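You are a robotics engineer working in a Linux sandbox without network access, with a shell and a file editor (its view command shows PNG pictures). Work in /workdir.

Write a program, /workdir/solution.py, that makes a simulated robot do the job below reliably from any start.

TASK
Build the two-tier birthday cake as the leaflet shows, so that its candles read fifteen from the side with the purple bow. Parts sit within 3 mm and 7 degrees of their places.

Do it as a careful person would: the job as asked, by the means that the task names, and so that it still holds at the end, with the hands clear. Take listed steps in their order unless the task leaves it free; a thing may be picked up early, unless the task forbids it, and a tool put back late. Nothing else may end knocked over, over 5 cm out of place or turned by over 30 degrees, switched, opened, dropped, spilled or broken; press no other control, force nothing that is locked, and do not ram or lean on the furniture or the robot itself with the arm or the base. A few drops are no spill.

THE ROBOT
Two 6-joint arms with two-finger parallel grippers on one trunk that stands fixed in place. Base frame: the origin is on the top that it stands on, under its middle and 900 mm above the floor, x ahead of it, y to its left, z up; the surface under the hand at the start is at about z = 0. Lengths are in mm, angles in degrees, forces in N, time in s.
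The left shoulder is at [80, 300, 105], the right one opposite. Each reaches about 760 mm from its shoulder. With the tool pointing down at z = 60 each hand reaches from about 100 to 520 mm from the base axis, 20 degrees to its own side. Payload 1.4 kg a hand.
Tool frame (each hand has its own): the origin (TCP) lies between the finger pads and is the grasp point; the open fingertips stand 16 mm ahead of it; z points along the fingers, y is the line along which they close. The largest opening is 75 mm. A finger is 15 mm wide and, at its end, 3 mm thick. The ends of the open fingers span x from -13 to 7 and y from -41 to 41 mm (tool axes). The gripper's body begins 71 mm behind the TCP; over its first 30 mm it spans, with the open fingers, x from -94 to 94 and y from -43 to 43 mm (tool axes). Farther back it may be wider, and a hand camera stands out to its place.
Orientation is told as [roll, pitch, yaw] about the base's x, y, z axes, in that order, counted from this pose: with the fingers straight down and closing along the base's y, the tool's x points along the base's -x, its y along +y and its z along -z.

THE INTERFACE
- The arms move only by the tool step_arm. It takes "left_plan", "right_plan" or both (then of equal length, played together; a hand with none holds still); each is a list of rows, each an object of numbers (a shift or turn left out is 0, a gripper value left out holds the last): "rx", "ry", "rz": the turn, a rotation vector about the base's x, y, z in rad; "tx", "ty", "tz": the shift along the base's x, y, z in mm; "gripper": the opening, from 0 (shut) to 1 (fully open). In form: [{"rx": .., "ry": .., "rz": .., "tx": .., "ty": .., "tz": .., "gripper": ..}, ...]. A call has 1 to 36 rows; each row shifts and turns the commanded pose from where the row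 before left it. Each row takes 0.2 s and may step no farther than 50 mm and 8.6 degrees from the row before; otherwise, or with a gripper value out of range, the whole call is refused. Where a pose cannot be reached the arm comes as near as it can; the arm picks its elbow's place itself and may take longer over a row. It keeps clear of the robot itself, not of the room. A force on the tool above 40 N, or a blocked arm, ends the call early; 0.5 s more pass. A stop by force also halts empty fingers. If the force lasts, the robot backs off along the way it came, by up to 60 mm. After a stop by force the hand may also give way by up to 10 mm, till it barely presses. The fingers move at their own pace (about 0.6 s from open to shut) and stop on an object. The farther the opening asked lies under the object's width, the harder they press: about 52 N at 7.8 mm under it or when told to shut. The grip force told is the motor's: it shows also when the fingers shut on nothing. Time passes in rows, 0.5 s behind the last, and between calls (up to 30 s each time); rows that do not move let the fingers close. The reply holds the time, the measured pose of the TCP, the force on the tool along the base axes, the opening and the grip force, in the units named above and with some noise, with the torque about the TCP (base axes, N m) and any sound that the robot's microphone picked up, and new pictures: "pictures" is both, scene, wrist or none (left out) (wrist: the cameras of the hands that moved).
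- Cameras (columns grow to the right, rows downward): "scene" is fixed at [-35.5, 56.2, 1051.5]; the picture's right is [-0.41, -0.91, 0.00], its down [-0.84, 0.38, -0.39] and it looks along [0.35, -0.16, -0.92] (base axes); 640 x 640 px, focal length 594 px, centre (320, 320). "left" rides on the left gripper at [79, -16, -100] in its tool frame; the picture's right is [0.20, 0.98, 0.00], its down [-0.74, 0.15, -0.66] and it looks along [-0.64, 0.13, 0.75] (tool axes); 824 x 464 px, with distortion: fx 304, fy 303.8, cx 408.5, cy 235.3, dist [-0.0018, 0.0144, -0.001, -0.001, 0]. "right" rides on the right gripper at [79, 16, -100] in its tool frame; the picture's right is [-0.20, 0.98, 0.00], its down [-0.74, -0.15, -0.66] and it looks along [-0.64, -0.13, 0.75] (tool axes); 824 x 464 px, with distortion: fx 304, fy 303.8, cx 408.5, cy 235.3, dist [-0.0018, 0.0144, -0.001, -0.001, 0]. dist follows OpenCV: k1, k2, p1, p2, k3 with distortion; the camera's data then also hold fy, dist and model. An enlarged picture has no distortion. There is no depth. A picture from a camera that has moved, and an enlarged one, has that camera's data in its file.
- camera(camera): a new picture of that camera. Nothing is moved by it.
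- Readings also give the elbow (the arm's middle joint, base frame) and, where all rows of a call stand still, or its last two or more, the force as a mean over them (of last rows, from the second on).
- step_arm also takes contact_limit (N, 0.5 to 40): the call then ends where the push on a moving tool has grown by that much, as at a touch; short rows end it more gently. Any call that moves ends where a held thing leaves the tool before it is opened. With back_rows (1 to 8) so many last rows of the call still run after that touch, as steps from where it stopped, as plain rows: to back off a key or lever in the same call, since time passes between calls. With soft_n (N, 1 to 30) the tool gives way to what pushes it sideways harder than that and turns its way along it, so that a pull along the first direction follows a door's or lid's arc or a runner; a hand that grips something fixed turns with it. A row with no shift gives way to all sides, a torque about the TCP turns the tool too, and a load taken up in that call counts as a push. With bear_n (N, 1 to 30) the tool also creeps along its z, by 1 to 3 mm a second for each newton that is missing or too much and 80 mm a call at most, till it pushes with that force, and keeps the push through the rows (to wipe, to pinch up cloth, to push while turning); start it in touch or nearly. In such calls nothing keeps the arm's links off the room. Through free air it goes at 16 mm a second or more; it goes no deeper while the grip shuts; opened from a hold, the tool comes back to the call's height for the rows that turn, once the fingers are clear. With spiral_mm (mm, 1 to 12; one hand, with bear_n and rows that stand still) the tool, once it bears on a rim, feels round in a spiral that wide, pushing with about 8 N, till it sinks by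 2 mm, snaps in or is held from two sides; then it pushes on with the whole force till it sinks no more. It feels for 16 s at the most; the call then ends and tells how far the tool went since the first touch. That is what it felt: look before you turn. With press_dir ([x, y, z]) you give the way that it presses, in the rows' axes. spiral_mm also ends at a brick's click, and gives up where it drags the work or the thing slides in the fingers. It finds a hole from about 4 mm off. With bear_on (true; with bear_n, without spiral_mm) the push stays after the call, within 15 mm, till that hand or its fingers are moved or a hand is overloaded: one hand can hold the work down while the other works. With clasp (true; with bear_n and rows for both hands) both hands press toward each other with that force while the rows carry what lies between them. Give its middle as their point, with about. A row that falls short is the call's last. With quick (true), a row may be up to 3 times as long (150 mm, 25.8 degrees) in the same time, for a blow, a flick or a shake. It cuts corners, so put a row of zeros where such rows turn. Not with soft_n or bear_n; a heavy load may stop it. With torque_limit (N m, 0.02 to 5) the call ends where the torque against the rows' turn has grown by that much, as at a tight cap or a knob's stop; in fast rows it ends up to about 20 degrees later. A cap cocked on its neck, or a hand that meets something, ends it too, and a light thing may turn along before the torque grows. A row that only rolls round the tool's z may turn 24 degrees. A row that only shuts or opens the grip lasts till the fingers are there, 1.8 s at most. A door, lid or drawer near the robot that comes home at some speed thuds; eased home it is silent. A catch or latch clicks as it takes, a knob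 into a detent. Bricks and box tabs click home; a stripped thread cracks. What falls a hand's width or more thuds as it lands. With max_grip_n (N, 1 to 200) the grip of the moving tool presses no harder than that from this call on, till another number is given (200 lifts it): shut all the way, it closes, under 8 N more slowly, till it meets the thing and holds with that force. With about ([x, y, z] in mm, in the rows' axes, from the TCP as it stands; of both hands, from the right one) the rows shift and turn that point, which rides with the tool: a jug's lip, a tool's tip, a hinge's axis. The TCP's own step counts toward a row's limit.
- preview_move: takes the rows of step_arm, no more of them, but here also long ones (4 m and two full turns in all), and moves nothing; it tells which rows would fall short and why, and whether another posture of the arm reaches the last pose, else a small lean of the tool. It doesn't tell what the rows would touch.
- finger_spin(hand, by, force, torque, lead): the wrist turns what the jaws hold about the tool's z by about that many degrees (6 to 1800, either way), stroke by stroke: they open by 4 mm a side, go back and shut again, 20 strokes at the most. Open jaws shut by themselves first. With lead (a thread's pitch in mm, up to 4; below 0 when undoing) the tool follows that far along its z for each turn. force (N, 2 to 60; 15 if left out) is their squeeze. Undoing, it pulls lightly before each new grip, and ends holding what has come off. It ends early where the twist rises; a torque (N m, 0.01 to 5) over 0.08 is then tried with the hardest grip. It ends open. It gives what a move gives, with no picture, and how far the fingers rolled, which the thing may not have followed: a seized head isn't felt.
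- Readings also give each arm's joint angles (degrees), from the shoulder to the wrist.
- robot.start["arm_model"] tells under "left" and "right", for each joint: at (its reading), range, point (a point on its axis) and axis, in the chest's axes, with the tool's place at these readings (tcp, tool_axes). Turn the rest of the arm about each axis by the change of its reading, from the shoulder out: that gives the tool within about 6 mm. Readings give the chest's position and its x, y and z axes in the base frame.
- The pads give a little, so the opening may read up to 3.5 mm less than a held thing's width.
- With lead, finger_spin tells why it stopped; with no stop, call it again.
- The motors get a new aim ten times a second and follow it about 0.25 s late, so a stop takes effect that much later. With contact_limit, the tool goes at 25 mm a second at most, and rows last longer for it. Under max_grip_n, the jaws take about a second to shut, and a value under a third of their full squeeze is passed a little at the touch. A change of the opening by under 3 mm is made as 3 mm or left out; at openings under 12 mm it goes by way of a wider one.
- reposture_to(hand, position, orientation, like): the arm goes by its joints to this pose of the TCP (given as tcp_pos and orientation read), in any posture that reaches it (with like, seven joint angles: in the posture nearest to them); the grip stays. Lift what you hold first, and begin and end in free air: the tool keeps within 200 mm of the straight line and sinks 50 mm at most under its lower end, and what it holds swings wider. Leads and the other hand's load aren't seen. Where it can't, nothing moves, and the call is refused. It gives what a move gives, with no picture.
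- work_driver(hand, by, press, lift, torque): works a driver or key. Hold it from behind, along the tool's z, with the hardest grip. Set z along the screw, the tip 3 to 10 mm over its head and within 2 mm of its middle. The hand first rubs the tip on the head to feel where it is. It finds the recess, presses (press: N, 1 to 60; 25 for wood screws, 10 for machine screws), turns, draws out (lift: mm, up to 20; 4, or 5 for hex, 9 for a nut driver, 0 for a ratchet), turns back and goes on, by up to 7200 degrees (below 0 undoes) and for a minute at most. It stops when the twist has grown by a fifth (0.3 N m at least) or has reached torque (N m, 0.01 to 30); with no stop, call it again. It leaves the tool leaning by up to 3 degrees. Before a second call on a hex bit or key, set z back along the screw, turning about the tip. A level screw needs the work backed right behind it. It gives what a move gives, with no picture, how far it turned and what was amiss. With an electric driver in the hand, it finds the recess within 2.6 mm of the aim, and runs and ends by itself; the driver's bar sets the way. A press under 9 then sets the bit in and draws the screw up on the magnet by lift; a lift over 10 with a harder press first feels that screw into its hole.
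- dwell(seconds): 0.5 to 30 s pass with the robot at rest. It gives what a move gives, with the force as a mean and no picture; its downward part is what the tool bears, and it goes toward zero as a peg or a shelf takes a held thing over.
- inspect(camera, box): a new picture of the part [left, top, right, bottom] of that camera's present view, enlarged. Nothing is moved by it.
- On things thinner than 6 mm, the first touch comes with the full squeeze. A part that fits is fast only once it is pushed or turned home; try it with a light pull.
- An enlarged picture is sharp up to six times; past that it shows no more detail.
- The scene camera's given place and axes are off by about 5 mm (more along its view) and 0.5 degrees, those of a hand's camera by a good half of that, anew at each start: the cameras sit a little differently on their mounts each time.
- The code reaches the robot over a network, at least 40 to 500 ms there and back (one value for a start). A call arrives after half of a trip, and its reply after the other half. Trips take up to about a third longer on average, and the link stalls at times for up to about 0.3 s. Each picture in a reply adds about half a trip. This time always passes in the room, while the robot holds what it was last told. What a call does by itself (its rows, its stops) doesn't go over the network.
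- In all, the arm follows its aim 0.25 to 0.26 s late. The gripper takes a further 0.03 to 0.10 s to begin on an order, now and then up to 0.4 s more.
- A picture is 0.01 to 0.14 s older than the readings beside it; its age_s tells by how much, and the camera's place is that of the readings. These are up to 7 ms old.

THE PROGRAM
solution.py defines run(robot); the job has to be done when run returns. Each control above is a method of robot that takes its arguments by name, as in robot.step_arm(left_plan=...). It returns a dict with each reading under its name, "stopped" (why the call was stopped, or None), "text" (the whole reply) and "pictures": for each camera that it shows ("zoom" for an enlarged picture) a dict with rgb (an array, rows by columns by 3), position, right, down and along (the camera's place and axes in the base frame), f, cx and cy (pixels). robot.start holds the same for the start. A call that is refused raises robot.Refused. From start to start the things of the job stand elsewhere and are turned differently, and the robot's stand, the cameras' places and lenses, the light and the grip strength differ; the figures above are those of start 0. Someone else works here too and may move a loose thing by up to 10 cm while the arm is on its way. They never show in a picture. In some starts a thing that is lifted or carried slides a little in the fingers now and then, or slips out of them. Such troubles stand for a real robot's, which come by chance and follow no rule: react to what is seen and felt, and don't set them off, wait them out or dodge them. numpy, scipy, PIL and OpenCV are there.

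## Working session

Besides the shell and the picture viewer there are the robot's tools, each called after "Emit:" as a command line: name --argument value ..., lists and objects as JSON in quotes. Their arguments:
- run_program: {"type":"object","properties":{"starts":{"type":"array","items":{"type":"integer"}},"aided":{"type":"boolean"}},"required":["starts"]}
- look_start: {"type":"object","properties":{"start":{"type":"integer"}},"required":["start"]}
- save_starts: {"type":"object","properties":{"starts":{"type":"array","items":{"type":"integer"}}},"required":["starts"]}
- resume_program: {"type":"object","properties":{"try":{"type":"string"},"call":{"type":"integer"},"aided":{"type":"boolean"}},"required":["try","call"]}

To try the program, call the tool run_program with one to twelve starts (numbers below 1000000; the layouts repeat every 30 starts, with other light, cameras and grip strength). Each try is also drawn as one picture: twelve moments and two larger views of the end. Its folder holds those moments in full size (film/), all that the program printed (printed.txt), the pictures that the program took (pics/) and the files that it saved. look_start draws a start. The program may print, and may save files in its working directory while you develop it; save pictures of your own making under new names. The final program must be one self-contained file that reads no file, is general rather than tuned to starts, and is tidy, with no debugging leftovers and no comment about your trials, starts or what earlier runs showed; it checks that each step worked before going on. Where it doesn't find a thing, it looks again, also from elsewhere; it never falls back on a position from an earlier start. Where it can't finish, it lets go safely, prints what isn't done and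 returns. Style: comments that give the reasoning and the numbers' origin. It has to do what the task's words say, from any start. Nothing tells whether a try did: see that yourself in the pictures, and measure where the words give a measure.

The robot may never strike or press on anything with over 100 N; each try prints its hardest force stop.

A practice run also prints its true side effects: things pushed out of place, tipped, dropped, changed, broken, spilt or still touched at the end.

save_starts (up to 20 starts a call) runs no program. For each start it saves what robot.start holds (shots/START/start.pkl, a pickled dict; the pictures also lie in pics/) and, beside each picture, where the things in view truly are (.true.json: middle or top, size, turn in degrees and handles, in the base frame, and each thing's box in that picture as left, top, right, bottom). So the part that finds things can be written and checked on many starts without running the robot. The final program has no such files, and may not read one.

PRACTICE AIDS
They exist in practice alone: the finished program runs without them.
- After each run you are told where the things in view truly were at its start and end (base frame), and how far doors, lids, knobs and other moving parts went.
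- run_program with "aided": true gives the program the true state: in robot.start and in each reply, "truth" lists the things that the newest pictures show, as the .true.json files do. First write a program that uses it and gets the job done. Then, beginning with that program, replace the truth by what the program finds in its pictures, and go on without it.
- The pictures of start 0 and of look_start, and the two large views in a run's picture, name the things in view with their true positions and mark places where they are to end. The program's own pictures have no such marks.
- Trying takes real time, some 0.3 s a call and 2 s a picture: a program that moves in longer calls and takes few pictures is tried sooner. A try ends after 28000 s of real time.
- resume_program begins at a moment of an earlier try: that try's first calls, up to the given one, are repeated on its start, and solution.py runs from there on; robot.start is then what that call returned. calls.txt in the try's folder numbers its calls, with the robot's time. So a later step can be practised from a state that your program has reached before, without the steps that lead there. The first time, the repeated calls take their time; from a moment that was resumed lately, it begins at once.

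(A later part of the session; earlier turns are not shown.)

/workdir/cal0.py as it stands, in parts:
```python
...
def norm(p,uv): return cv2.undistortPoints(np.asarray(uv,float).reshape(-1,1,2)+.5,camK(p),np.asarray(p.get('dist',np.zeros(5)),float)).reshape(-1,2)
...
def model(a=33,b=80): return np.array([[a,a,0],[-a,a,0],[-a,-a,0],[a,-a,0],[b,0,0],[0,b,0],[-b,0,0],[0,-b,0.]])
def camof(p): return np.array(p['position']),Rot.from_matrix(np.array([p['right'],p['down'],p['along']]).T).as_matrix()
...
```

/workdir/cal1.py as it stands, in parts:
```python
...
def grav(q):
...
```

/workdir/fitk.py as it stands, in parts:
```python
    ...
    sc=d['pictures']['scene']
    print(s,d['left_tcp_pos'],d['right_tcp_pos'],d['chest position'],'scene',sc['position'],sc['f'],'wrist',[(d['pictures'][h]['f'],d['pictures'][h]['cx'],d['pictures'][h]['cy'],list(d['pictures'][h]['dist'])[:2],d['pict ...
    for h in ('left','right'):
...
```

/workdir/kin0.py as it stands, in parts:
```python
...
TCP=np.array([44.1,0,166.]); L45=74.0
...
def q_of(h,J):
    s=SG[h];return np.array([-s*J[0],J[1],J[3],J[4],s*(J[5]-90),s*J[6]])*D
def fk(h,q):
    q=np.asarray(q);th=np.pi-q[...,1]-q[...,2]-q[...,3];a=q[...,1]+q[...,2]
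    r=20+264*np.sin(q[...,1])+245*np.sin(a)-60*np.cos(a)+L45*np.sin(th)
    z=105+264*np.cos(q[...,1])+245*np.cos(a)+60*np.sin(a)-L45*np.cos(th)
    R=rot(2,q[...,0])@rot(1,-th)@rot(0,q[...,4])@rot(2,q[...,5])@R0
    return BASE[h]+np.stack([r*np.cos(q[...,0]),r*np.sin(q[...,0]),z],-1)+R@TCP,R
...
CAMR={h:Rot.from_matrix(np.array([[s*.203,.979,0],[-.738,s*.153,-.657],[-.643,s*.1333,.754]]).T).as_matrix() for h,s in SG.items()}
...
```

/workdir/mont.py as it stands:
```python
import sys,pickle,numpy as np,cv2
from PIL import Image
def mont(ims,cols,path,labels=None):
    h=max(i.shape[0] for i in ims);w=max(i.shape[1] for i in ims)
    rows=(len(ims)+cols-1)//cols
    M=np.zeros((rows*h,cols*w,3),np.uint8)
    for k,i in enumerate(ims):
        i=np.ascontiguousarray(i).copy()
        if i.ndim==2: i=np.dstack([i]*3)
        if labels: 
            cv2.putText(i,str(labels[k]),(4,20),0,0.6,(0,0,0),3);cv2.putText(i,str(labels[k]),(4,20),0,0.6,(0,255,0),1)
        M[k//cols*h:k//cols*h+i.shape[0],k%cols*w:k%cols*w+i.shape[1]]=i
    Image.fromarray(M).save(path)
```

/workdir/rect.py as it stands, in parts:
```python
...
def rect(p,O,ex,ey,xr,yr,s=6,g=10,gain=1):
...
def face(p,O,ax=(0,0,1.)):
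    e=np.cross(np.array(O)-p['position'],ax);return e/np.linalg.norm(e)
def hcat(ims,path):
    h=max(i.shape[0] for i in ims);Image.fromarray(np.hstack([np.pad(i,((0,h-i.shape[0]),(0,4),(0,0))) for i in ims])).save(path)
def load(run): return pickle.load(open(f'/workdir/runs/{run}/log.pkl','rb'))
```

Emit:
run_program --starts '[15,24,22,10]' --aided true

```text
start 15: the program ran to its end; ended at 14 s after 10 calls; force stops 0; side effects: none; picture: runs/010_start15/film.png
truly, at the start (base frame, mm): large pink cake middle [273.0, -147.0, 40.0], turned 175.0 degrees; white cake pillar middle [440.0, 277.0, 57.0], turned -9.0 degrees; white cake pillar middle [443.0, 193.0, 57.0], turned -110.0 degrees; white cake pillar middle [398.0, 200.0, 57.0], turned -25.0 degrees; white cake pillar middle [284.0, 82.0, 57.0], turned 12.0 degrees; red rose pick middle [597.0, 180.0, 11.0], turned 57.0 degrees; yellow rose pick middle [276.0, 164.0, 17.0], turned -120.0 degrees; small pink cake middle [330.0, -415.0, 73.0], turned -91.0 degrees; purple one candle middle [186.0, -348.0, 44.0], turned -91.0 degrees; purple five candle middle [185.0, -423.0, 44.0], turned -91.0 degrees; gold crown topper middle [273.0, -551.0, 45.0], turned 150.0 degrees; water bottle cap middle [382.0, 312.0, 7.0], turned -90.0 degrees; leaflet middle [548.0, -220.0, 133.0], turned -90.0 degrees; dark trimmings board middle [418.0, 155.0, 22.0], turned -90.0 degrees; dark tier board middle [285.0, -434.0, 15.0], turned -91.0 degrees; water bottle middle [678.0, 204.0, 106.0], turned -98.0 degrees
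truly, at the end (base frame, mm): large pink cake middle [273.0, -147.0, 40.0], turned 175.0 degrees; white cake pillar middle [440.0, 277.0, 57.0], turned -9.0 degrees; white cake pillar middle [443.0, 193.0, 57.0], turned -110.0 degrees; white cake pillar middle [398.0, 200.0, 57.0], turned -25.0 degrees; white cake pillar middle [284.0, 82.0, 57.0], turned 12.0 degrees; red rose pick middle [597.0, 180.0, 11.0], turned 57.0 degrees; yellow rose pick middle [276.0, 164.0, 17.0], turned -120.0 degrees; small pink cake middle [330.0, -415.0, 73.0], turned -91.0 degrees; purple one candle middle [186.0, -348.0, 44.0], turned -91.0 degrees; purple five candle middle [185.0, -423.0, 44.0], turned -91.0 degrees; gold crown topper middle [273.0, -551.0, 45.0], turned 150.0 degrees; dark tier board middle [285.0, -434.0, 15.0], turned -91.0 degrees

start 24: the program ran to its end; ended at 12 s after 10 calls; force stops 0; side effects: none; picture: runs/010_start24/film.png
truly, at the start (base frame, mm): large pink cake middle [250.0, -147.0, 40.0], turned -88.0 degrees; white cake pillar middle [440.0, 245.0, 57.0], turned -3.0 degrees; white cake pillar middle [554.0, 225.0, 57.0], turned -92.0 degrees; white cake pillar middle [418.0, 62.0, 57.0], turned 47.0 degrees; white cake pillar middle [510.0, 83.0, 57.0], turned -146.0 degrees; red rose pick middle [534.0, 98.0, 32.0], turned 134.0 degrees; yellow rose pick middle [157.0, 164.0, 15.0], turned -159.0 degrees; yellow rose pick middle [448.0, 73.0, 32.0], turned -79.0 degrees; small pink cake middle [322.0, -441.0, 73.0], turned -83.0 degrees; purple one candle middle [171.0, -395.0, 44.0], turned -83.0 degrees; purple five candle middle [180.0, -469.0, 44.0], turned -83.0 degrees; gold crown topper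 middle [337.0, -319.0, 20.0], turned 12.0 degrees; water bottle cap middle [382.0, 312.0, 7.0], turned -90.0 degrees; leaflet middle [555.0, -214.0, 133.0], turned -92.0 degrees; dark trimmings board middle [418.0, 155.0, 22.0], turned -90.0 degrees; dark tier board middle [280.0, -466.0, 15.0], turned -83.0 degrees
truly, at the end (base frame, mm): large pink cake middle [250.0, -147.0, 40.0], turned -88.0 degrees; white cake pillar middle [440.0, 245.0, 57.0], turned -3.0 degrees; white cake pillar middle [554.0, 225.0, 57.0], turned -92.0 degrees; white cake pillar middle [418.0, 62.0, 57.0], turned 47.0 degrees; white cake pillar middle [510.0, 83.0, 57.0], turned -146.0 degrees; red rose pick middle [534.0, 98.0, 32.0], turned 134.0 degrees; yellow rose pick middle [448.0, 73.0, 32.0], turned -79.0 degrees; small pink cake middle [322.0, -441.0, 73.0], turned -83.0 degrees; purple one candle middle [171.0, -395.0, 44.0], turned -83.0 degrees; purple five candle middle [180.0, -469.0, 44.0], turned -83.0 degrees; gold crown topper middle [337.0, -319.0, 20.0], turned 12.0 degrees; dark tier board middle [280.0, -466.0, 15.0], turned -83.0 degrees

start 22: the program ran to its end; ended at 31 s after 21 calls; force stops 0; side effects: none; picture: runs/010_start22/film.png
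truly, at the start (base frame, mm): large pink cake middle [255.0, -159.0, 40.0], turned -93.0 degrees; white cake pillar middle [292.0, 194.0, 57.0], turned -9.0 degrees; white cake pillar middle [466.0, 335.0, 12.0], turned -179.0 degrees; white cake pillar middle [303.0, 248.0, 57.0], turned -179.0 degrees; white cake pillar middle [307.0, 70.0, 57.0], turned 73.0 degrees; red rose pick middle [285.0, 23.0, 17.0], turned 121.0 degrees; red rose pick middle [399.0, 74.0, 32.0], turned 92.0 degrees; yellow rose pick middle [271.0, 114.0, 17.0], turned 30.0 degrees; yellow rose pick middle [516.0, 165.0, 32.0], turned 44.0 degrees; small pink cake middle [338.0, -425.0, 73.0], turned -90.0 degrees; purple five candle middle [193.0, -435.0, 44.0], turned -90.0 degrees; gold crown topper middle [168.0, -565.0, 45.0], turned 146.0 degrees; water bottle cap middle [382.0, 312.0, 7.0], turned -90.0 degrees; dark trimmings board middle [418.0, 155.0, 22.0], turned -90.0 degrees; leaflet middle [557.0, -207.0, 133.0], turned -90.0 degrees; dark tier board middle [293.0, -445.0, 15.0], turned -90.0 degrees
truly, at the end (base frame, mm): large pink cake middle [255.0, -159.0, 40.0], turned -93.0 degrees; white cake pillar middle [292.0, 194.0, 57.0], turned -9.0 degrees; white cake pillar middle [466.0, 335.0, 12.0], turned -179.0 degrees; white cake pillar middle [307.0, 70.0, 57.0], turned 73.0 degrees; red rose pick middle [285.0, 23.0, 17.0], turned 121.0 degrees; yellow rose pick middle [271.0, 114.0, 17.0], turned 30.0 degrees; yellow rose pick middle [516.0, 165.0, 32.0], turned 44.0 degrees; small pink cake middle [338.0, -425.0, 73.0], turned -90.0 degrees; purple one candle middle [193.0, -361.0, 44.0], turned -90.0 degrees; purple five candle middle [193.0, -435.0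, 44.0], turned -90.0 degrees; gold crown topper middle [168.0, -565.0, 45.0], turned 146.0 degrees; dark trimmings board middle [418.0, 155.0, 22.0], turned -90.0 degrees; leaflet middle [557.0, -207.0, 133.0], turned -90.0 degrees; water bottle middle [678.0, 204.0, 106.0], turned -98.0 degrees
left True [-45. -49. 149.  -4. -14. -91.]
right True [ 31. -42. 137.   1.  28.   6.]
every row is in reach

start 10: the program ran to its end; ended at 31 s after 21 calls; force stops 0; side effects: none; picture: runs/010_start10/film.png
truly, at the start (base frame, mm): large pink cake middle [283.0, -143.0, 40.0], turned -91.0 degrees; white cake pillar middle [322.0, 282.0, 57.0], turned -163.0 degrees; white cake pillar middle [426.0, 272.0, 21.0], turned 6.0 degrees; white cake pillar middle [284.0, 265.0, 20.0], turned -46.0 degrees; white cake pillar middle [388.0, 78.0, 57.0], turned -44.0 degrees; red rose pick middle [571.0, 302.0, 11.0], turned 61.0 degrees; red rose pick middle [317.0, 210.0, 34.0], turned 175.0 degrees; yellow rose pick middle [439.0, 315.0, 15.0], turned -160.0 degrees; small pink cake middle [335.0, -439.0, 73.0], turned -90.0 degrees; purple one candle middle [190.0, -373.0, 44.0], turned -90.0 degrees; gold crown topper middle [163.0, -526.0, 45.0], turned -157.0 degrees; water bottle cap middle [381.0, 315.0, 7.0], turned -87.0 degrees; leaflet middle [548.0, -220.0, 133.0], turned -90.0 degrees; dark trimmings board middle [418.0, 155.0, 22.0], turned -90.0 degrees; dark tier board middle [290.0, -458.0, 15.0], turned -90.0 degrees; water bottle middle [678.0, 204.0, 106.0], turned -98.0 degrees
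truly, at the end (base frame, mm): large pink cake middle [283.0, -143.0, 40.0], turned -91.0 degrees; white cake pillar middle [322.0, 282.0, 57.0], turned -163.0 degrees; white cake pillar middle [426.0, 272.0, 21.0], turned 6.0 degrees; white cake pillar middle [284.0, 265.0, 20.0], turned -46.0 degrees; red rose pick middle [571.0, 302.0, 11.0], turned 61.0 degrees; red rose pick middle [317.0, 210.0, 34.0], turned 175.0 degrees; yellow rose pick middle [439.0, 315.0, 15.0], turned -160.0 degrees; yellow rose pick middle [661.0, 126.0, 22.0], turned -72.0 degrees; small pink cake middle [335.0, -439.0, 73.0], turned -90.0 degrees; purple one candle middle [190.0, -373.0, 44.0], turned -90.0 degrees; purple five candle middle [190.0, -448.0, 44.0], turned -90.0 degrees; gold crown topper middle [163.0, -526.0, 45.0], turned -157.0 degrees; dark trimmings board middle [418.0, 155.0, 22.0], turned -90.0 degrees; leaflet middle [548.0, -220.0, 133.0], turned -90.0 degrees; water bottle cap middle [381.0, 315.0, 7.0], turned -87.0 degrees; water bottle middle [678.0, 204.0, 106.0], turned -98.0 degrees
left True [-45. -49. 149.  -4. -14. -91.]
right True [ 31. -42. 137.   1.  28.   6.]
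every row is in reach
```

```bash
cd /workdir; python3 -c "
from rect import *
L=load('010_start22')
for n,a,r in L[-3:]: print(n,r.get('left_tcp_pos'),r.get('right_tcp_pos'),r['text'][:150].replace('\n','|'))
ims=[]
for run in ('010_start15','010_start24'):
    L=load(run)
    for i,(n,a,r) in enumerate(L):
        for c,p in r['pictures'].items():
            if c=='zoom': ims.append(cv2.resize(p['rgb'],(400,400),interpolation=cv2.INTER_AREA))
mont(ims,5,'tmp/a.png',[str(i) for i in range(99)])
L=load('010_start22');ims=[p['rgb'] for n,a,r in L[-2:] for c,p in r['pictures'].items() if c!='scene'];mont(ims,2,'tmp/b.png')
"
```

```text
step_arm [328.4, 4.7, 249.0] [287.1, -78.6, 269.8] time: 28.6|left_tcp_pos: [328.4, 4.7, 249.0]|left_orientation: [82.4, -0.3, -149.6]|left_force: [-1.5, 3.1, -1.7]|left_mean force: [-0.76, 2.86, -1.8]
step_arm [328.5, 4.6, 249.4] [304.5, -42.8, 253.3] time: 30.4|left_tcp_pos: [328.5, 4.6, 249.4]|left_orientation: [82.5, -0.2, -149.6]|left_force: [-1.2, 4.0, -2.3]|left_mean force: [-1.02, 2.87, -1.0]
camera None None taken
```

View /workdir/tmp/a.png

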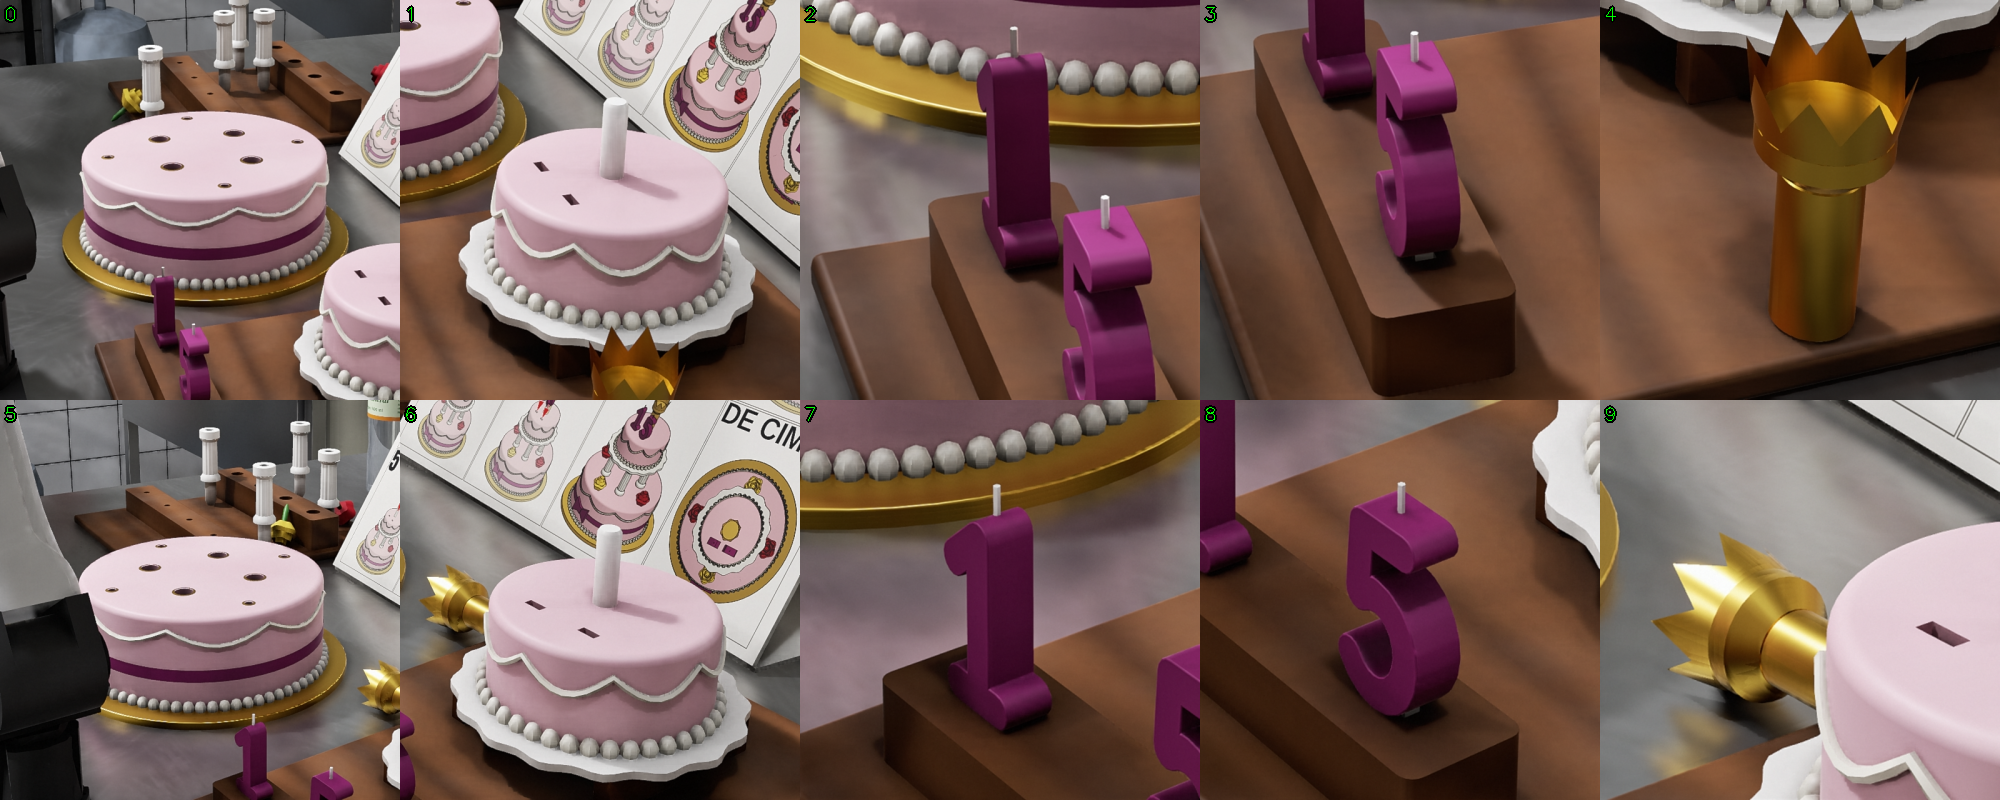

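View /workdir/tmp/b.png

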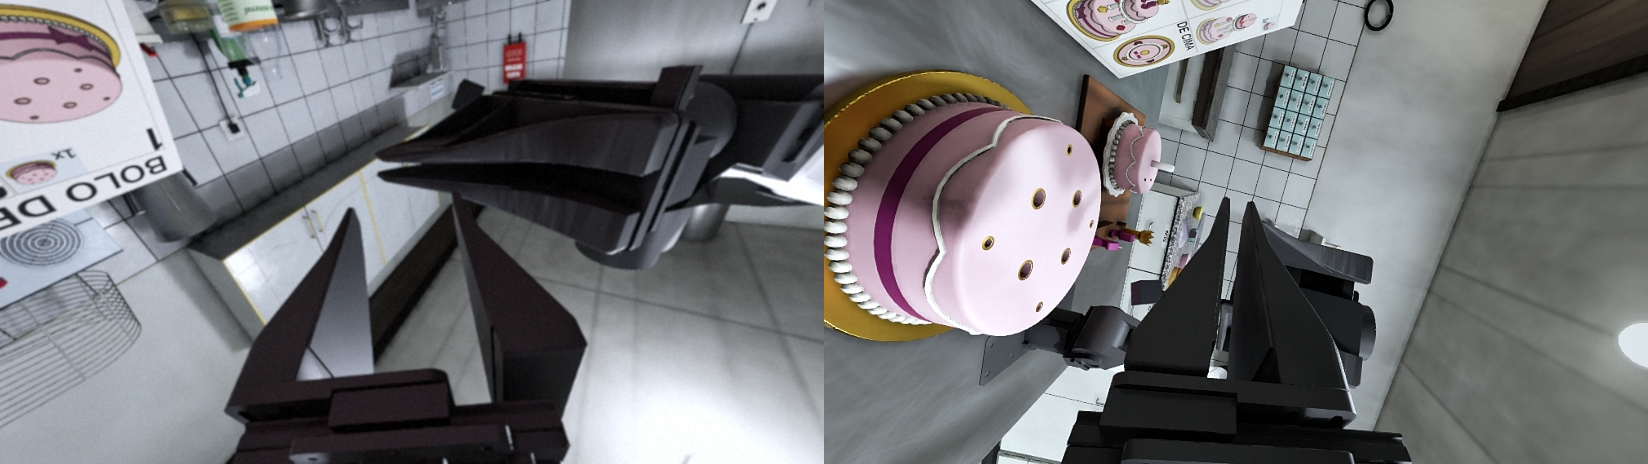

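```bash
cd /workdir; cat > exp/m1.py <<'E'
import sys;sys.path.insert(0,'/workdir')
from rect import *
def zs(run): 
    L=load(run);T={t['name']:t for n,a,r in L for t in r.get('truth',[])}
    return [r['pictures']['zoom'] for n,a,r in L if 'zoom' in r['pictures']],T
def snap(p,X,uv):
    # turn the camera so that X falls on pixel uv (400-px montage coordinates)
    p=dict(p);c,R=camof(p);a=(np.array(X)-c);a/=np.linalg.norm(a);u=np.array(uv)*1.6
    b=R@np.array([(u[0]-p['cx'])/p['f'],(u[1]-p['cy'])/p['f'],1]);b/=np.linalg.norm(b)
    R=Rot.from_rotvec(np.cross(b,a)).as_matrix()@R;p.update(right=R[:,0],down=R[:,1],along=R[:,2]);return p
if __name__=='__main__':
    Z,T=zs('010_start24');ims=[]
    for k,n,uv in ((2,'purple one candle',(196.5,86)),(3,'purple five candle',(201.5,84))):
        t=T[n];c=np.array(t['centre']);c[2]=0;f=rot(2,(t['yaw']-90)*D)[:,0];ex=np.cross([0,0,1],f)
        p=snap(Z[k],c+[0,0,76],uv);ims.append(rect(p,c+6*f,ex,[0,0,1],(-20,22),(22,80),s=10,g=5,gain=1.6))
    Z,T=zs('010_start15');c=np.array(T['gold crown topper']['centre']);c[2]=0
    p=snap(Z[4],c+[0,0,10],(213.5,322));ims.append(rect(p,c,face(p,c),[0,0,1],(-25,25),(0,95),s=7,g=5,gain=1.4))
    Z,T=zs('010_start24');t=T['gold crown topper'];c=np.array(t['centre']);ims.append(Z[4]['rgb'])
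    hcat(ims,'tmp/a.png')
E
python3 exp/m1.py
```

```text
(no output)
```

View /workdir/tmp/a.png

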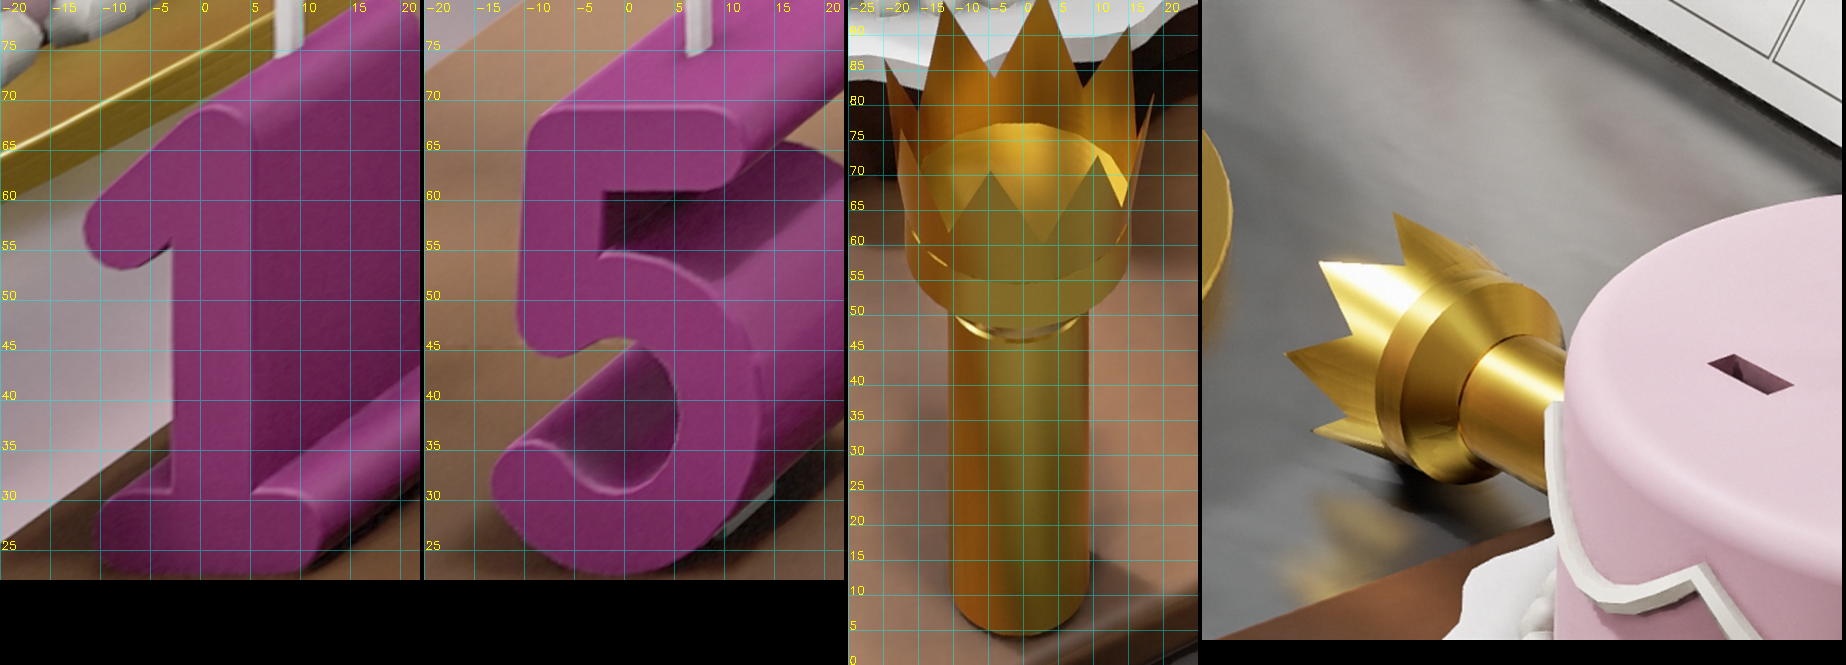

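```bash
cd /workdir
cat > src/a_geo.py <<'E'
"""Builds the two-tier birthday cake of the leaflet with two arms and their hand cameras.

Every thing has a shape model. One Kalman filter fits these models to their outlines in the
pictures and learns from the same fits how far the arms and cameras are off their readings.
A planner picks grips, hand-overs and paths that keep clear of all that was seen. Each part is
looked at before it is gripped, in the hand and in its place, and is fetched again if need be.

Lengths are in mm and angles in rad. A pose is a 4 x 4 matrix; a twist is (shift, turn).
"""
import itertools

import cv2
import numpy as np
from scipy import ndimage
from scipy.spatial import ConvexHull
from scipy.spatial.transform import Rotation

DEG = np.pi / 180
UP = np.array([0.0, 0.0, 1.0])
HANDS = ("left", "right")
SIDE = {"left": 1, "right": -1}
OTHER = {"left": "right", "right": "left"}


# ---------------------------------------------------------------- poses

def unit(v):
    v = np.asarray(v, float)
    return v / np.maximum(np.linalg.norm(v, axis=-1, keepdims=True), 1e-9)


def cross(a, b):
    """np.cross for 3-vectors without its overhead, which would rule the outline fits."""
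    return a[..., [1, 2, 0]] * b[..., [2, 0, 1]] - a[..., [2, 0, 1]] * b[..., [1, 2, 0]]


def rot(axis, angle):
    """Rotation matrices about axis 0, 1 or 2."""
    angle = np.asarray(angle, float)
    i, j = (axis + 1) % 3, (axis + 2) % 3
    R = np.zeros(angle.shape + (3, 3))
    R[..., axis, axis] = 1
    R[..., i, i] = R[..., j, j] = np.cos(angle)
    R[..., j, i] = np.sin(angle)
    R[..., i, j] = -R[..., j, i]
    return R


def pose(p=(0, 0, 0), R=np.eye(3)):
    p = np.asarray(p, float)
    T = np.zeros(np.broadcast_shapes(p.shape[:-1], R.shape[:-2]) + (4, 4))
    T[..., :3, :3], T[..., :3, 3], T[..., 3, 3] = R, p, 1
    return T


def inv(T):
    R = np.swapaxes(T[..., :3, :3], -1, -2)
    return pose(-(R @ T[..., :3, 3:])[..., 0], R)


def apply(T, points):
    """Points (..., n, 3) carried by poses (..., 4, 4)."""
    return np.asarray(points, float) @ np.swapaxes(T[..., :3, :3], -1, -2) + T[..., None, :3, 3]


def shifted(T, shift):
    return pose(shift) @ T


def from_twist(twist):
    return pose(twist[..., :3], Rotation.from_rotvec(twist[..., 3:]).as_matrix())


def to_twist(T):
    return np.concatenate([T[..., :3, 3], Rotation.from_matrix(T[..., :3, :3]).as_rotvec()], -1)


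def frame(z, y):
    """Rotations with this z axis and with their y axis as near to y as may be."""
    z = unit(z)
    x = unit(cross(np.asarray(y, float), z))
    return np.stack(np.broadcast_arrays(x, cross(z, x), z), -1)


def angle_between(a, b):
    return np.arccos(np.clip((unit(a) * unit(b)).sum(-1), -1, 1))


def spread(n):
    """n directions spread evenly over the sphere (a Fibonacci spiral)."""
    z = 1 - (2 * np.arange(n) + 1) / n
    a = np.arange(n) * np.pi * (3 - np.sqrt(5))
    return np.c_[np.sqrt(1 - z * z) * np.cos(a), np.sqrt(1 - z * z) * np.sin(a), z]


# ---------------------------------------------------------------- kinematics
# The chain of robot.start["arm_model"] in closed form. The joints are, for both arms alike:
# swing, shoulder, elbow, wrist pitch, wrist yaw, roll. The third reading is always 0.

BASE = {hand: np.array([60.0, 300.0 * SIDE[hand], 0.0]) for hand in HANDS}
SHOULDER_OUT, SHOULDER_UP, UPPER_ARM, WRIST_LINK = 20.0, 105.0, 264.0, 74.0
FOREARM, FOREARM_BEND = np.hypot(245.0, 60.0), np.arctan2(60.0, 245.0)
WRIST_TO_TCP = np.array([44.1, 0.0, 166.0])
TOOL_DOWN = np.diag([-1.0, 1.0, -1.0])
JOINT_MIN = np.array([-145, -88, 16, -88, -88, -118]) * DEG
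JOINT_MAX = np.array([145, 118, 175, 88, 88, 118]) * DEG

# The hand cameras' nominal poses in the tool frame, from the data sheet.
CAMERA = {hand: pose((79, -16 * s, -100), frame((-0.643, 0.1333 * s, 0.754), (-0.738, 0.153 * s, -0.657)))
          for hand, s in SIDE.items()}


def chain(hand, q):
    """The tool's pose and the places of shoulder, elbow, wrist pitch joint and wrist."""
    q = np.asarray(q, float)
    bend = q[..., 1] + q[..., 2] - FOREARM_BEND
    pitch = np.pi - q[..., 1] - q[..., 2] - q[..., 3]
    zero = np.zeros_like(pitch)
    out = np.stack([zero + SHOULDER_OUT, UPPER_ARM * np.sin(q[..., 1]), FOREARM * np.sin(bend),
                    WRIST_LINK * np.sin(pitch)], -1).cumsum(-1)
    high = np.stack([zero + SHOULDER_UP, UPPER_ARM * np.cos(q[..., 1]), FOREARM * np.cos(bend),
                     -WRIST_LINK * np.cos(pitch)], -1).cumsum(-1)
    points = BASE[hand] + np.stack([out * np.cos(q[..., :1]), out * np.sin(q[..., :1]), high], -1)
    R = rot(2, q[..., 0]) @ rot(1, -pitch) @ rot(0, q[..., 4]) @ rot(2, q[..., 5]) @ TOOL_DOWN
    return pose(points[..., 3, :] + R @ WRIST_TO_TCP, R), points


def forward(hand, q):
    return chain(hand, q)[0]


def inverse(hand, T):
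    """Joint angles for tool poses. Out of reach, the elbow comes out beyond its limit."""
    R = T[..., :3, :3]
    wrist = T[..., :3, 3] - R @ WRIST_TO_TCP - BASE[hand]
    swing = np.arctan2(wrist[..., 1], wrist[..., 0])
    M = rot(2, -swing) @ R @ TOOL_DOWN
    yaw = np.arcsin(np.clip(-M[..., 1, 2], -1, 1))
    roll = np.arctan2(M[..., 1, 0], M[..., 1, 1])
    pitch = np.arctan2(-M[..., 0, 2], M[..., 2, 2])
    out = np.hypot(wrist[..., 0], wrist[..., 1]) - SHOULDER_OUT - WRIST_LINK * np.sin(pitch)
    high = wrist[..., 2] - SHOULDER_UP + WRIST_LINK * np.cos(pitch)
    cosine = (out ** 2 + high ** 2 - UPPER_ARM ** 2 - FOREARM ** 2) / (2 * UPPER_ARM * FOREARM)
    fold = np.arccos(np.clip(cosine, -1, 1))
    shoulder = np.arctan2(out, high) - np.arctan2(FOREARM * np.sin(fold), UPPER_ARM + FOREARM * np.cos(fold))
    elbow = fold + FOREARM_BEND
    return np.stack([swing, shoulder, elbow, np.pi - pitch - shoulder - elbow, yaw, roll], -1)


def joint_twists(hand, q, T):
    """6 x 6: the twist, in the axes and about the origin of pose T, of a turn of each joint."""
    tool, points = chain(hand, q)
    swing = rot(2, q[0])
    yaw_axis = (swing @ rot(1, q[1] + q[2] + q[3] - np.pi))[:, 0]
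    axes = np.array([UP, swing[:, 1], swing[:, 1], swing[:, 1], yaw_axis, -tool[:3, 2]])
    through = np.vstack([BASE[hand], points, points[3]])
    return np.hstack([cross(axes, T[:3, 3] - through) @ T[:3, :3], axes @ T[:3, :3]]).T


def weight_torques(q, load):
    """Rough torques (N m) of the arm's weight and a load (kg) at the TCP, one for each joint.

    The masses are guesses for an arm of this size: the filter fits each joint's give to them.
    """
    tool, points = chain("left", q)
    middles = (points[..., :-1, :] + points[..., 1:, :]) / 2
    gripper = tool[..., :3, 3] - tool[..., :3, :3] @ np.array([39.0, 0.0, 106.0])
    centres = np.concatenate([middles, gripper[..., None, :], tool[..., None, :3, 3]], -2)
    masses = np.array([1.3, 1.0, 0.45, 0.9, load])
    swing = rot(2, q[..., 0])
    yaw_axis = (swing @ rot(1, q[..., 1] + q[..., 2] + q[..., 3] - np.pi))[..., 0]
    torques = np.zeros(q.shape)
    for k in range(4):
        moment = masses[k:] @ (centres[..., k:, :] - points[..., k:k + 1, :])
        torques[..., k + 1] = (cross(moment, -UP) * (yaw_axis if k == 3 else swing[..., 1])).sum(-1)
    return torques * 9.81e-3
E
cat > build.py <<'E'
import glob,os,sys
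os.makedirs('/workdir/build',exist_ok=True)
txt='\n\n'.join(open(f).read().strip('\n')+'\n' for f in sorted(glob.glob('/workdir/src/*.py')))
open('/workdir/build/sol.py','w').write(txt)
if 'final' in sys.argv: open('/workdir/solution.py','w').write(txt)
E
cat > dv.py <<'E'
# development helpers
import os,sys,glob,json,pickle,time,subprocess
os.environ.setdefault('OMP_NUM_THREADS','1');os.environ.setdefault('OPENBLAS_NUM_THREADS','1')
exec(open('/workdir/build.py').read(),{})
sys.path.insert(0,'/workdir/build');sys.path.insert(0,'/workdir')
import sol
from sol import *
from PIL import Image
from mont import mont
np.set_printoptions(linewidth=220,suppress=True,precision=2)
def loadrun(run):
    d=f'/workdir/runs/{run}';L=pickle.load(open(d+'/log.pkl','rb'));fs={}
    for f in sorted(glob.glob(d+'/pics/*.png'),key=lambda f:int(os.path.basename(f).split('_')[0])):
        fs.setdefault(os.path.basename(f)[:-4].split('_',1)[1],[]).append(f)
    for n,k,r in L:
        for c,p in r['pictures'].items():
            f=fs[c].pop(0)
            if 'rgb' not in p: p['rgb']=np.array(Image.open(f).convert('RGB'))
    return L
SURV=[0,1,32,5,6,9,10,11,12,18,20,24]
E
python3 -c "
from dv import *
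import kin0
q=np.array([10,20,70,50,20,30])*DEG
print(forward('left',q)[:3,3],kin0.fk('left',q)[0],inverse('left',forward('left',q))/DEG)
T=forward('left',q)@pose((5,6,7));J=joint_twists('left',q,T)
print(abs(J-np.array([to_twist(inv(T)@forward('left',q+1e-6*e)@pose((5,6,7)))/1e-6 for e in np.eye(6)]).T).max())
import cal1
print(weight_torques(q,0),cal1.grav(q));print(CAMERA['left'][:3,:3]-kin0.CAMR['left'])
L=loadrun('007_start0')
for n,k,r in L[:8]:
  for c,p in r['pictures'].items():
    if c!='scene':
      T=pose(p['position'],frame(p['along'],p['down']));tool=pose(r[c+'_tcp_pos'],Rotation.from_euler('xyz',r[c+'_orientation'],degrees=True).as_matrix()@TOOL_DOWN)
      print(c,to_twist(inv(CAMERA[c])@inv(tool)@T)*[1,1,1,57.3,57.3,57.3],{k:v for k,v in p.items() if k not in('rgb','right','down','along')})
print(L[3][2]['text']);print([k for k in L[3][2]])
"
```

```text
[525.18 418.64 206.57] [525.18 418.64 206.57] [10. 20. 70. 50. 20. 30.]
0.0001667024571361253
[ 0.    7.92  5.27  0.82 -0.12  0.  ] [ 0.    8.11  5.45  0.88 -0.12  0.  ]
[[-0. -0.  0.]
 [ 0.  0. -0.]
 [ 0.  0.  0.]]
right [-0.53 -0.09  0.15  0.01  0.07  0.03] {'position': array([ 320.1, -279.5,  225.8]), 'f': 304.0, 'cx': 408.5, 'cy': 235.3, 'fy': 303.8, 'dist': array([-0.  ,  0.01, -0.  , -0.  ,  0.  ]), 'model': 'radial', 'age_s': 0.025}
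left [ 0.5  -0.63 -0.56 -0.02  0.04  0.05] {'position': array([318.3, 279.2, 217.8]), 'f': 304.0, 'cx': 408.5, 'cy': 235.3, 'fy': 303.8, 'dist': array([-0.  ,  0.01, -0.  , -0.  ,  0.  ]), 'model': 'radial', 'age_s': 0.05}
left [-0.9  -0.54 -1.   -0.    0.01  0.08] {'position': array([ 82.7, 385.4, 337.3]), 'f': 304.0, 'cx': 408.5, 'cy': 235.3, 'fy': 303.8, 'dist': array([-0.  ,  0.01, -0.  , -0.  ,  0.  ]), 'model': 'radial', 'age_s': 0.033}
left [-1.19 -0.07 -1.08 -0.03  0.04  0.11] {'position': array([109.2, 415.1, 520.4]), 'f': 304.0, 'cx': 408.5, 'cy': 235.3, 'fy': 303.8, 'dist': array([-0.  ,  0.01, -0.  , -0.  ,  0.  ]), 'model': 'radial', 'age_s': 0.039}
left [-1.51 -0.56 -0.5   0.07  0.04  0.05] {'position': array([272.1, 402.1, 401.5]), 'f': 304.0, 'cx': 408.5, 'cy': 235.3, 'fy': 303.8, 'dist': array([-0.  ,  0.01, -0.  , -0.  ,  0.  ]), 'model': 'radial', 'age_s': 0.026}
left [-1.41  0.8  -0.63  0.08  0.01  0.13] {'position': array([328.8, 358.3, 512.7]), 'f': 304.0, 'cx': 408.5, 'cy': 235.3, 'fy': 303.8, 'dist': array([-0.  ,  0.01, -0.  , -0.  ,  0.  ]), 'model': 'radial', 'age_s': 0.045}
time: 6.6
left_tcp_pos: [346.0, 295.7, 307.4]
left_orientation: [-1.1, -38.2, 0.5]
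left_force: [-1.1, 0.4, -3.1]
left_mean force: [-1.28, -0.3, -2.63]
left_torque: [-0.07, 0.05, 0.03]
left_gripper_width: 75.0
left_finger_force: 0.1
left_joint angles: [0.4, -9.7, 0.0, 74.6, 76.9, 89.4, 0.7]
left_elbow: [35.9, 299.9, 365.0]
right_tcp_pos: [231.2, -420.1, 367.1]
right_orientation: [0.2, -55.9, -35.8]
right_force: [1.3, 1.4, 1.8]
right_mean force: [0.89, 1.17, 2.42]
right_torque: [0.0, 0.0, -0.05]
right_gripper_width: 75.0
right_finger_force: 0.1
right_joint angles: [-34.7, -30.0, 0.0, 79.5, 74.6, 90.7, 0.7]
right_elbow: [-31.9, -236.2, 334.1]
right joints allow a turn about the tool's z of: [130.0, -130.0]
chest position: [-0.0, -0.1, 105.1]
chest axes: [[1.0, 0.0, 0.0], [0.0, 1.0, 0.0], [0.0, 0.0, 1.0]]
['stopped', 'text', 'time', 'left_tcp_pos', 'left_orientation', 'left_force', 'left_mean force', 'left_torque', 'left_gripper_width', 'left_finger_force', 'left_joint angles', 'left_elbow', 'right_tcp_pos', 'right_orientation', 'right_force', 'right_mean force', 'right_torque', 'right_gripper_width', 'right_finger_force', 'right_joint angles', 'right_elbow', "right joints allow a turn about the tool's z of", 'chest position', 'chest axes', 'truth', 'pictures']
```

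```bash
cd /workdir; python3 -c "
from dv import *
import kin0
for run in ('007_start0','007_start5'):
 L=loadrun(run)
 for h in HANDS:
  A=[];B=[];C=[];E=[];RR=[]
  for n,k,r in L:
   if h in r['pictures']:
      p=r['pictures'][h];c=h
      T=pose(p['position'],frame(p['along'],p['down']));tool=pose(r[c+'_tcp_pos'],Rotation.from_euler('xyz',r[c+'_orientation'],degrees=True).as_matrix()@TOOL_DOWN)
      q=kin0.q_of(h,r[h+'_joint angles']);F=forward(h,q)
      A.append((inv(tool)@T)[:3,3]);B.append(tool[:3,3]-F[:3,3]);RR.append(np.c_[tool[:3,:3],np.eye(3)]);C.append(T[:3,3]-tool[:3,3]);E.append((inverse(h,tool)-q)/DEG)
  A,B,E=map(np.array,(A,B,E));print(h,A.mean(0),A.std(0),'tcp-fk',B.mean(0),B.std(0),'dq',E.mean(0),E.std(0))
  x,res,_,_=np.linalg.lstsq(np.vstack(RR),np.concatenate(C),rcond=None);print('   fit',x,np.sqrt(res/len(C)/3))
"
```

```text
left [  79.17  -16.35 -100.53] [0.77 0.89 0.37] tcp-fk [ 0.13 -0.06 -0.2 ] [0.22 0.23 0.24] dq [ 0.05 -0.02  0.06 -0.12 -0.04 -0.06] [0.12 0.08 0.08 0.18 0.09 0.22]
   fit [  78.69  -16.4  -100.11   -1.12    0.7    -0.32] [0.16]
right [ 78.76  16.27 -99.89] [0.57 0.65 0.51] tcp-fk [ 0.15 -0.04 -0.08] [0.2  0.23 0.24] dq [ 0.04 -0.03  0.07 -0.13 -0.06 -0.  ] [0.24 0.05 0.06 0.07 0.2  0.15]
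   fit [  78.62   16.34 -100.02   -0.51   -0.74   -0.42] [0.17]
left [  78.78  -16.24 -100.08] [0.63 0.75 0.32] tcp-fk [ 0.13 -0.03 -0.15] [0.18 0.15 0.25] dq [ 0.05 -0.01  0.06 -0.11 -0.05 -0.06] [0.1  0.05 0.07 0.14 0.11 0.12]
   fit [ 78.41 -16.28 -99.79  -0.89   0.57  -0.32] [0.16]
right [ 78.73  16.22 -99.94] [0.42 0.59 0.44] tcp-fk [ 0.12 -0.   -0.1 ] [0.26 0.1  0.14] dq [ 0.08 -0.02  0.06 -0.13 -0.09 -0.01] [0.28 0.04 0.05 0.11 0.27 0.17]
   fit [  78.69   16.31 -100.2    -0.27   -0.65   -0.47] [0.15]
```

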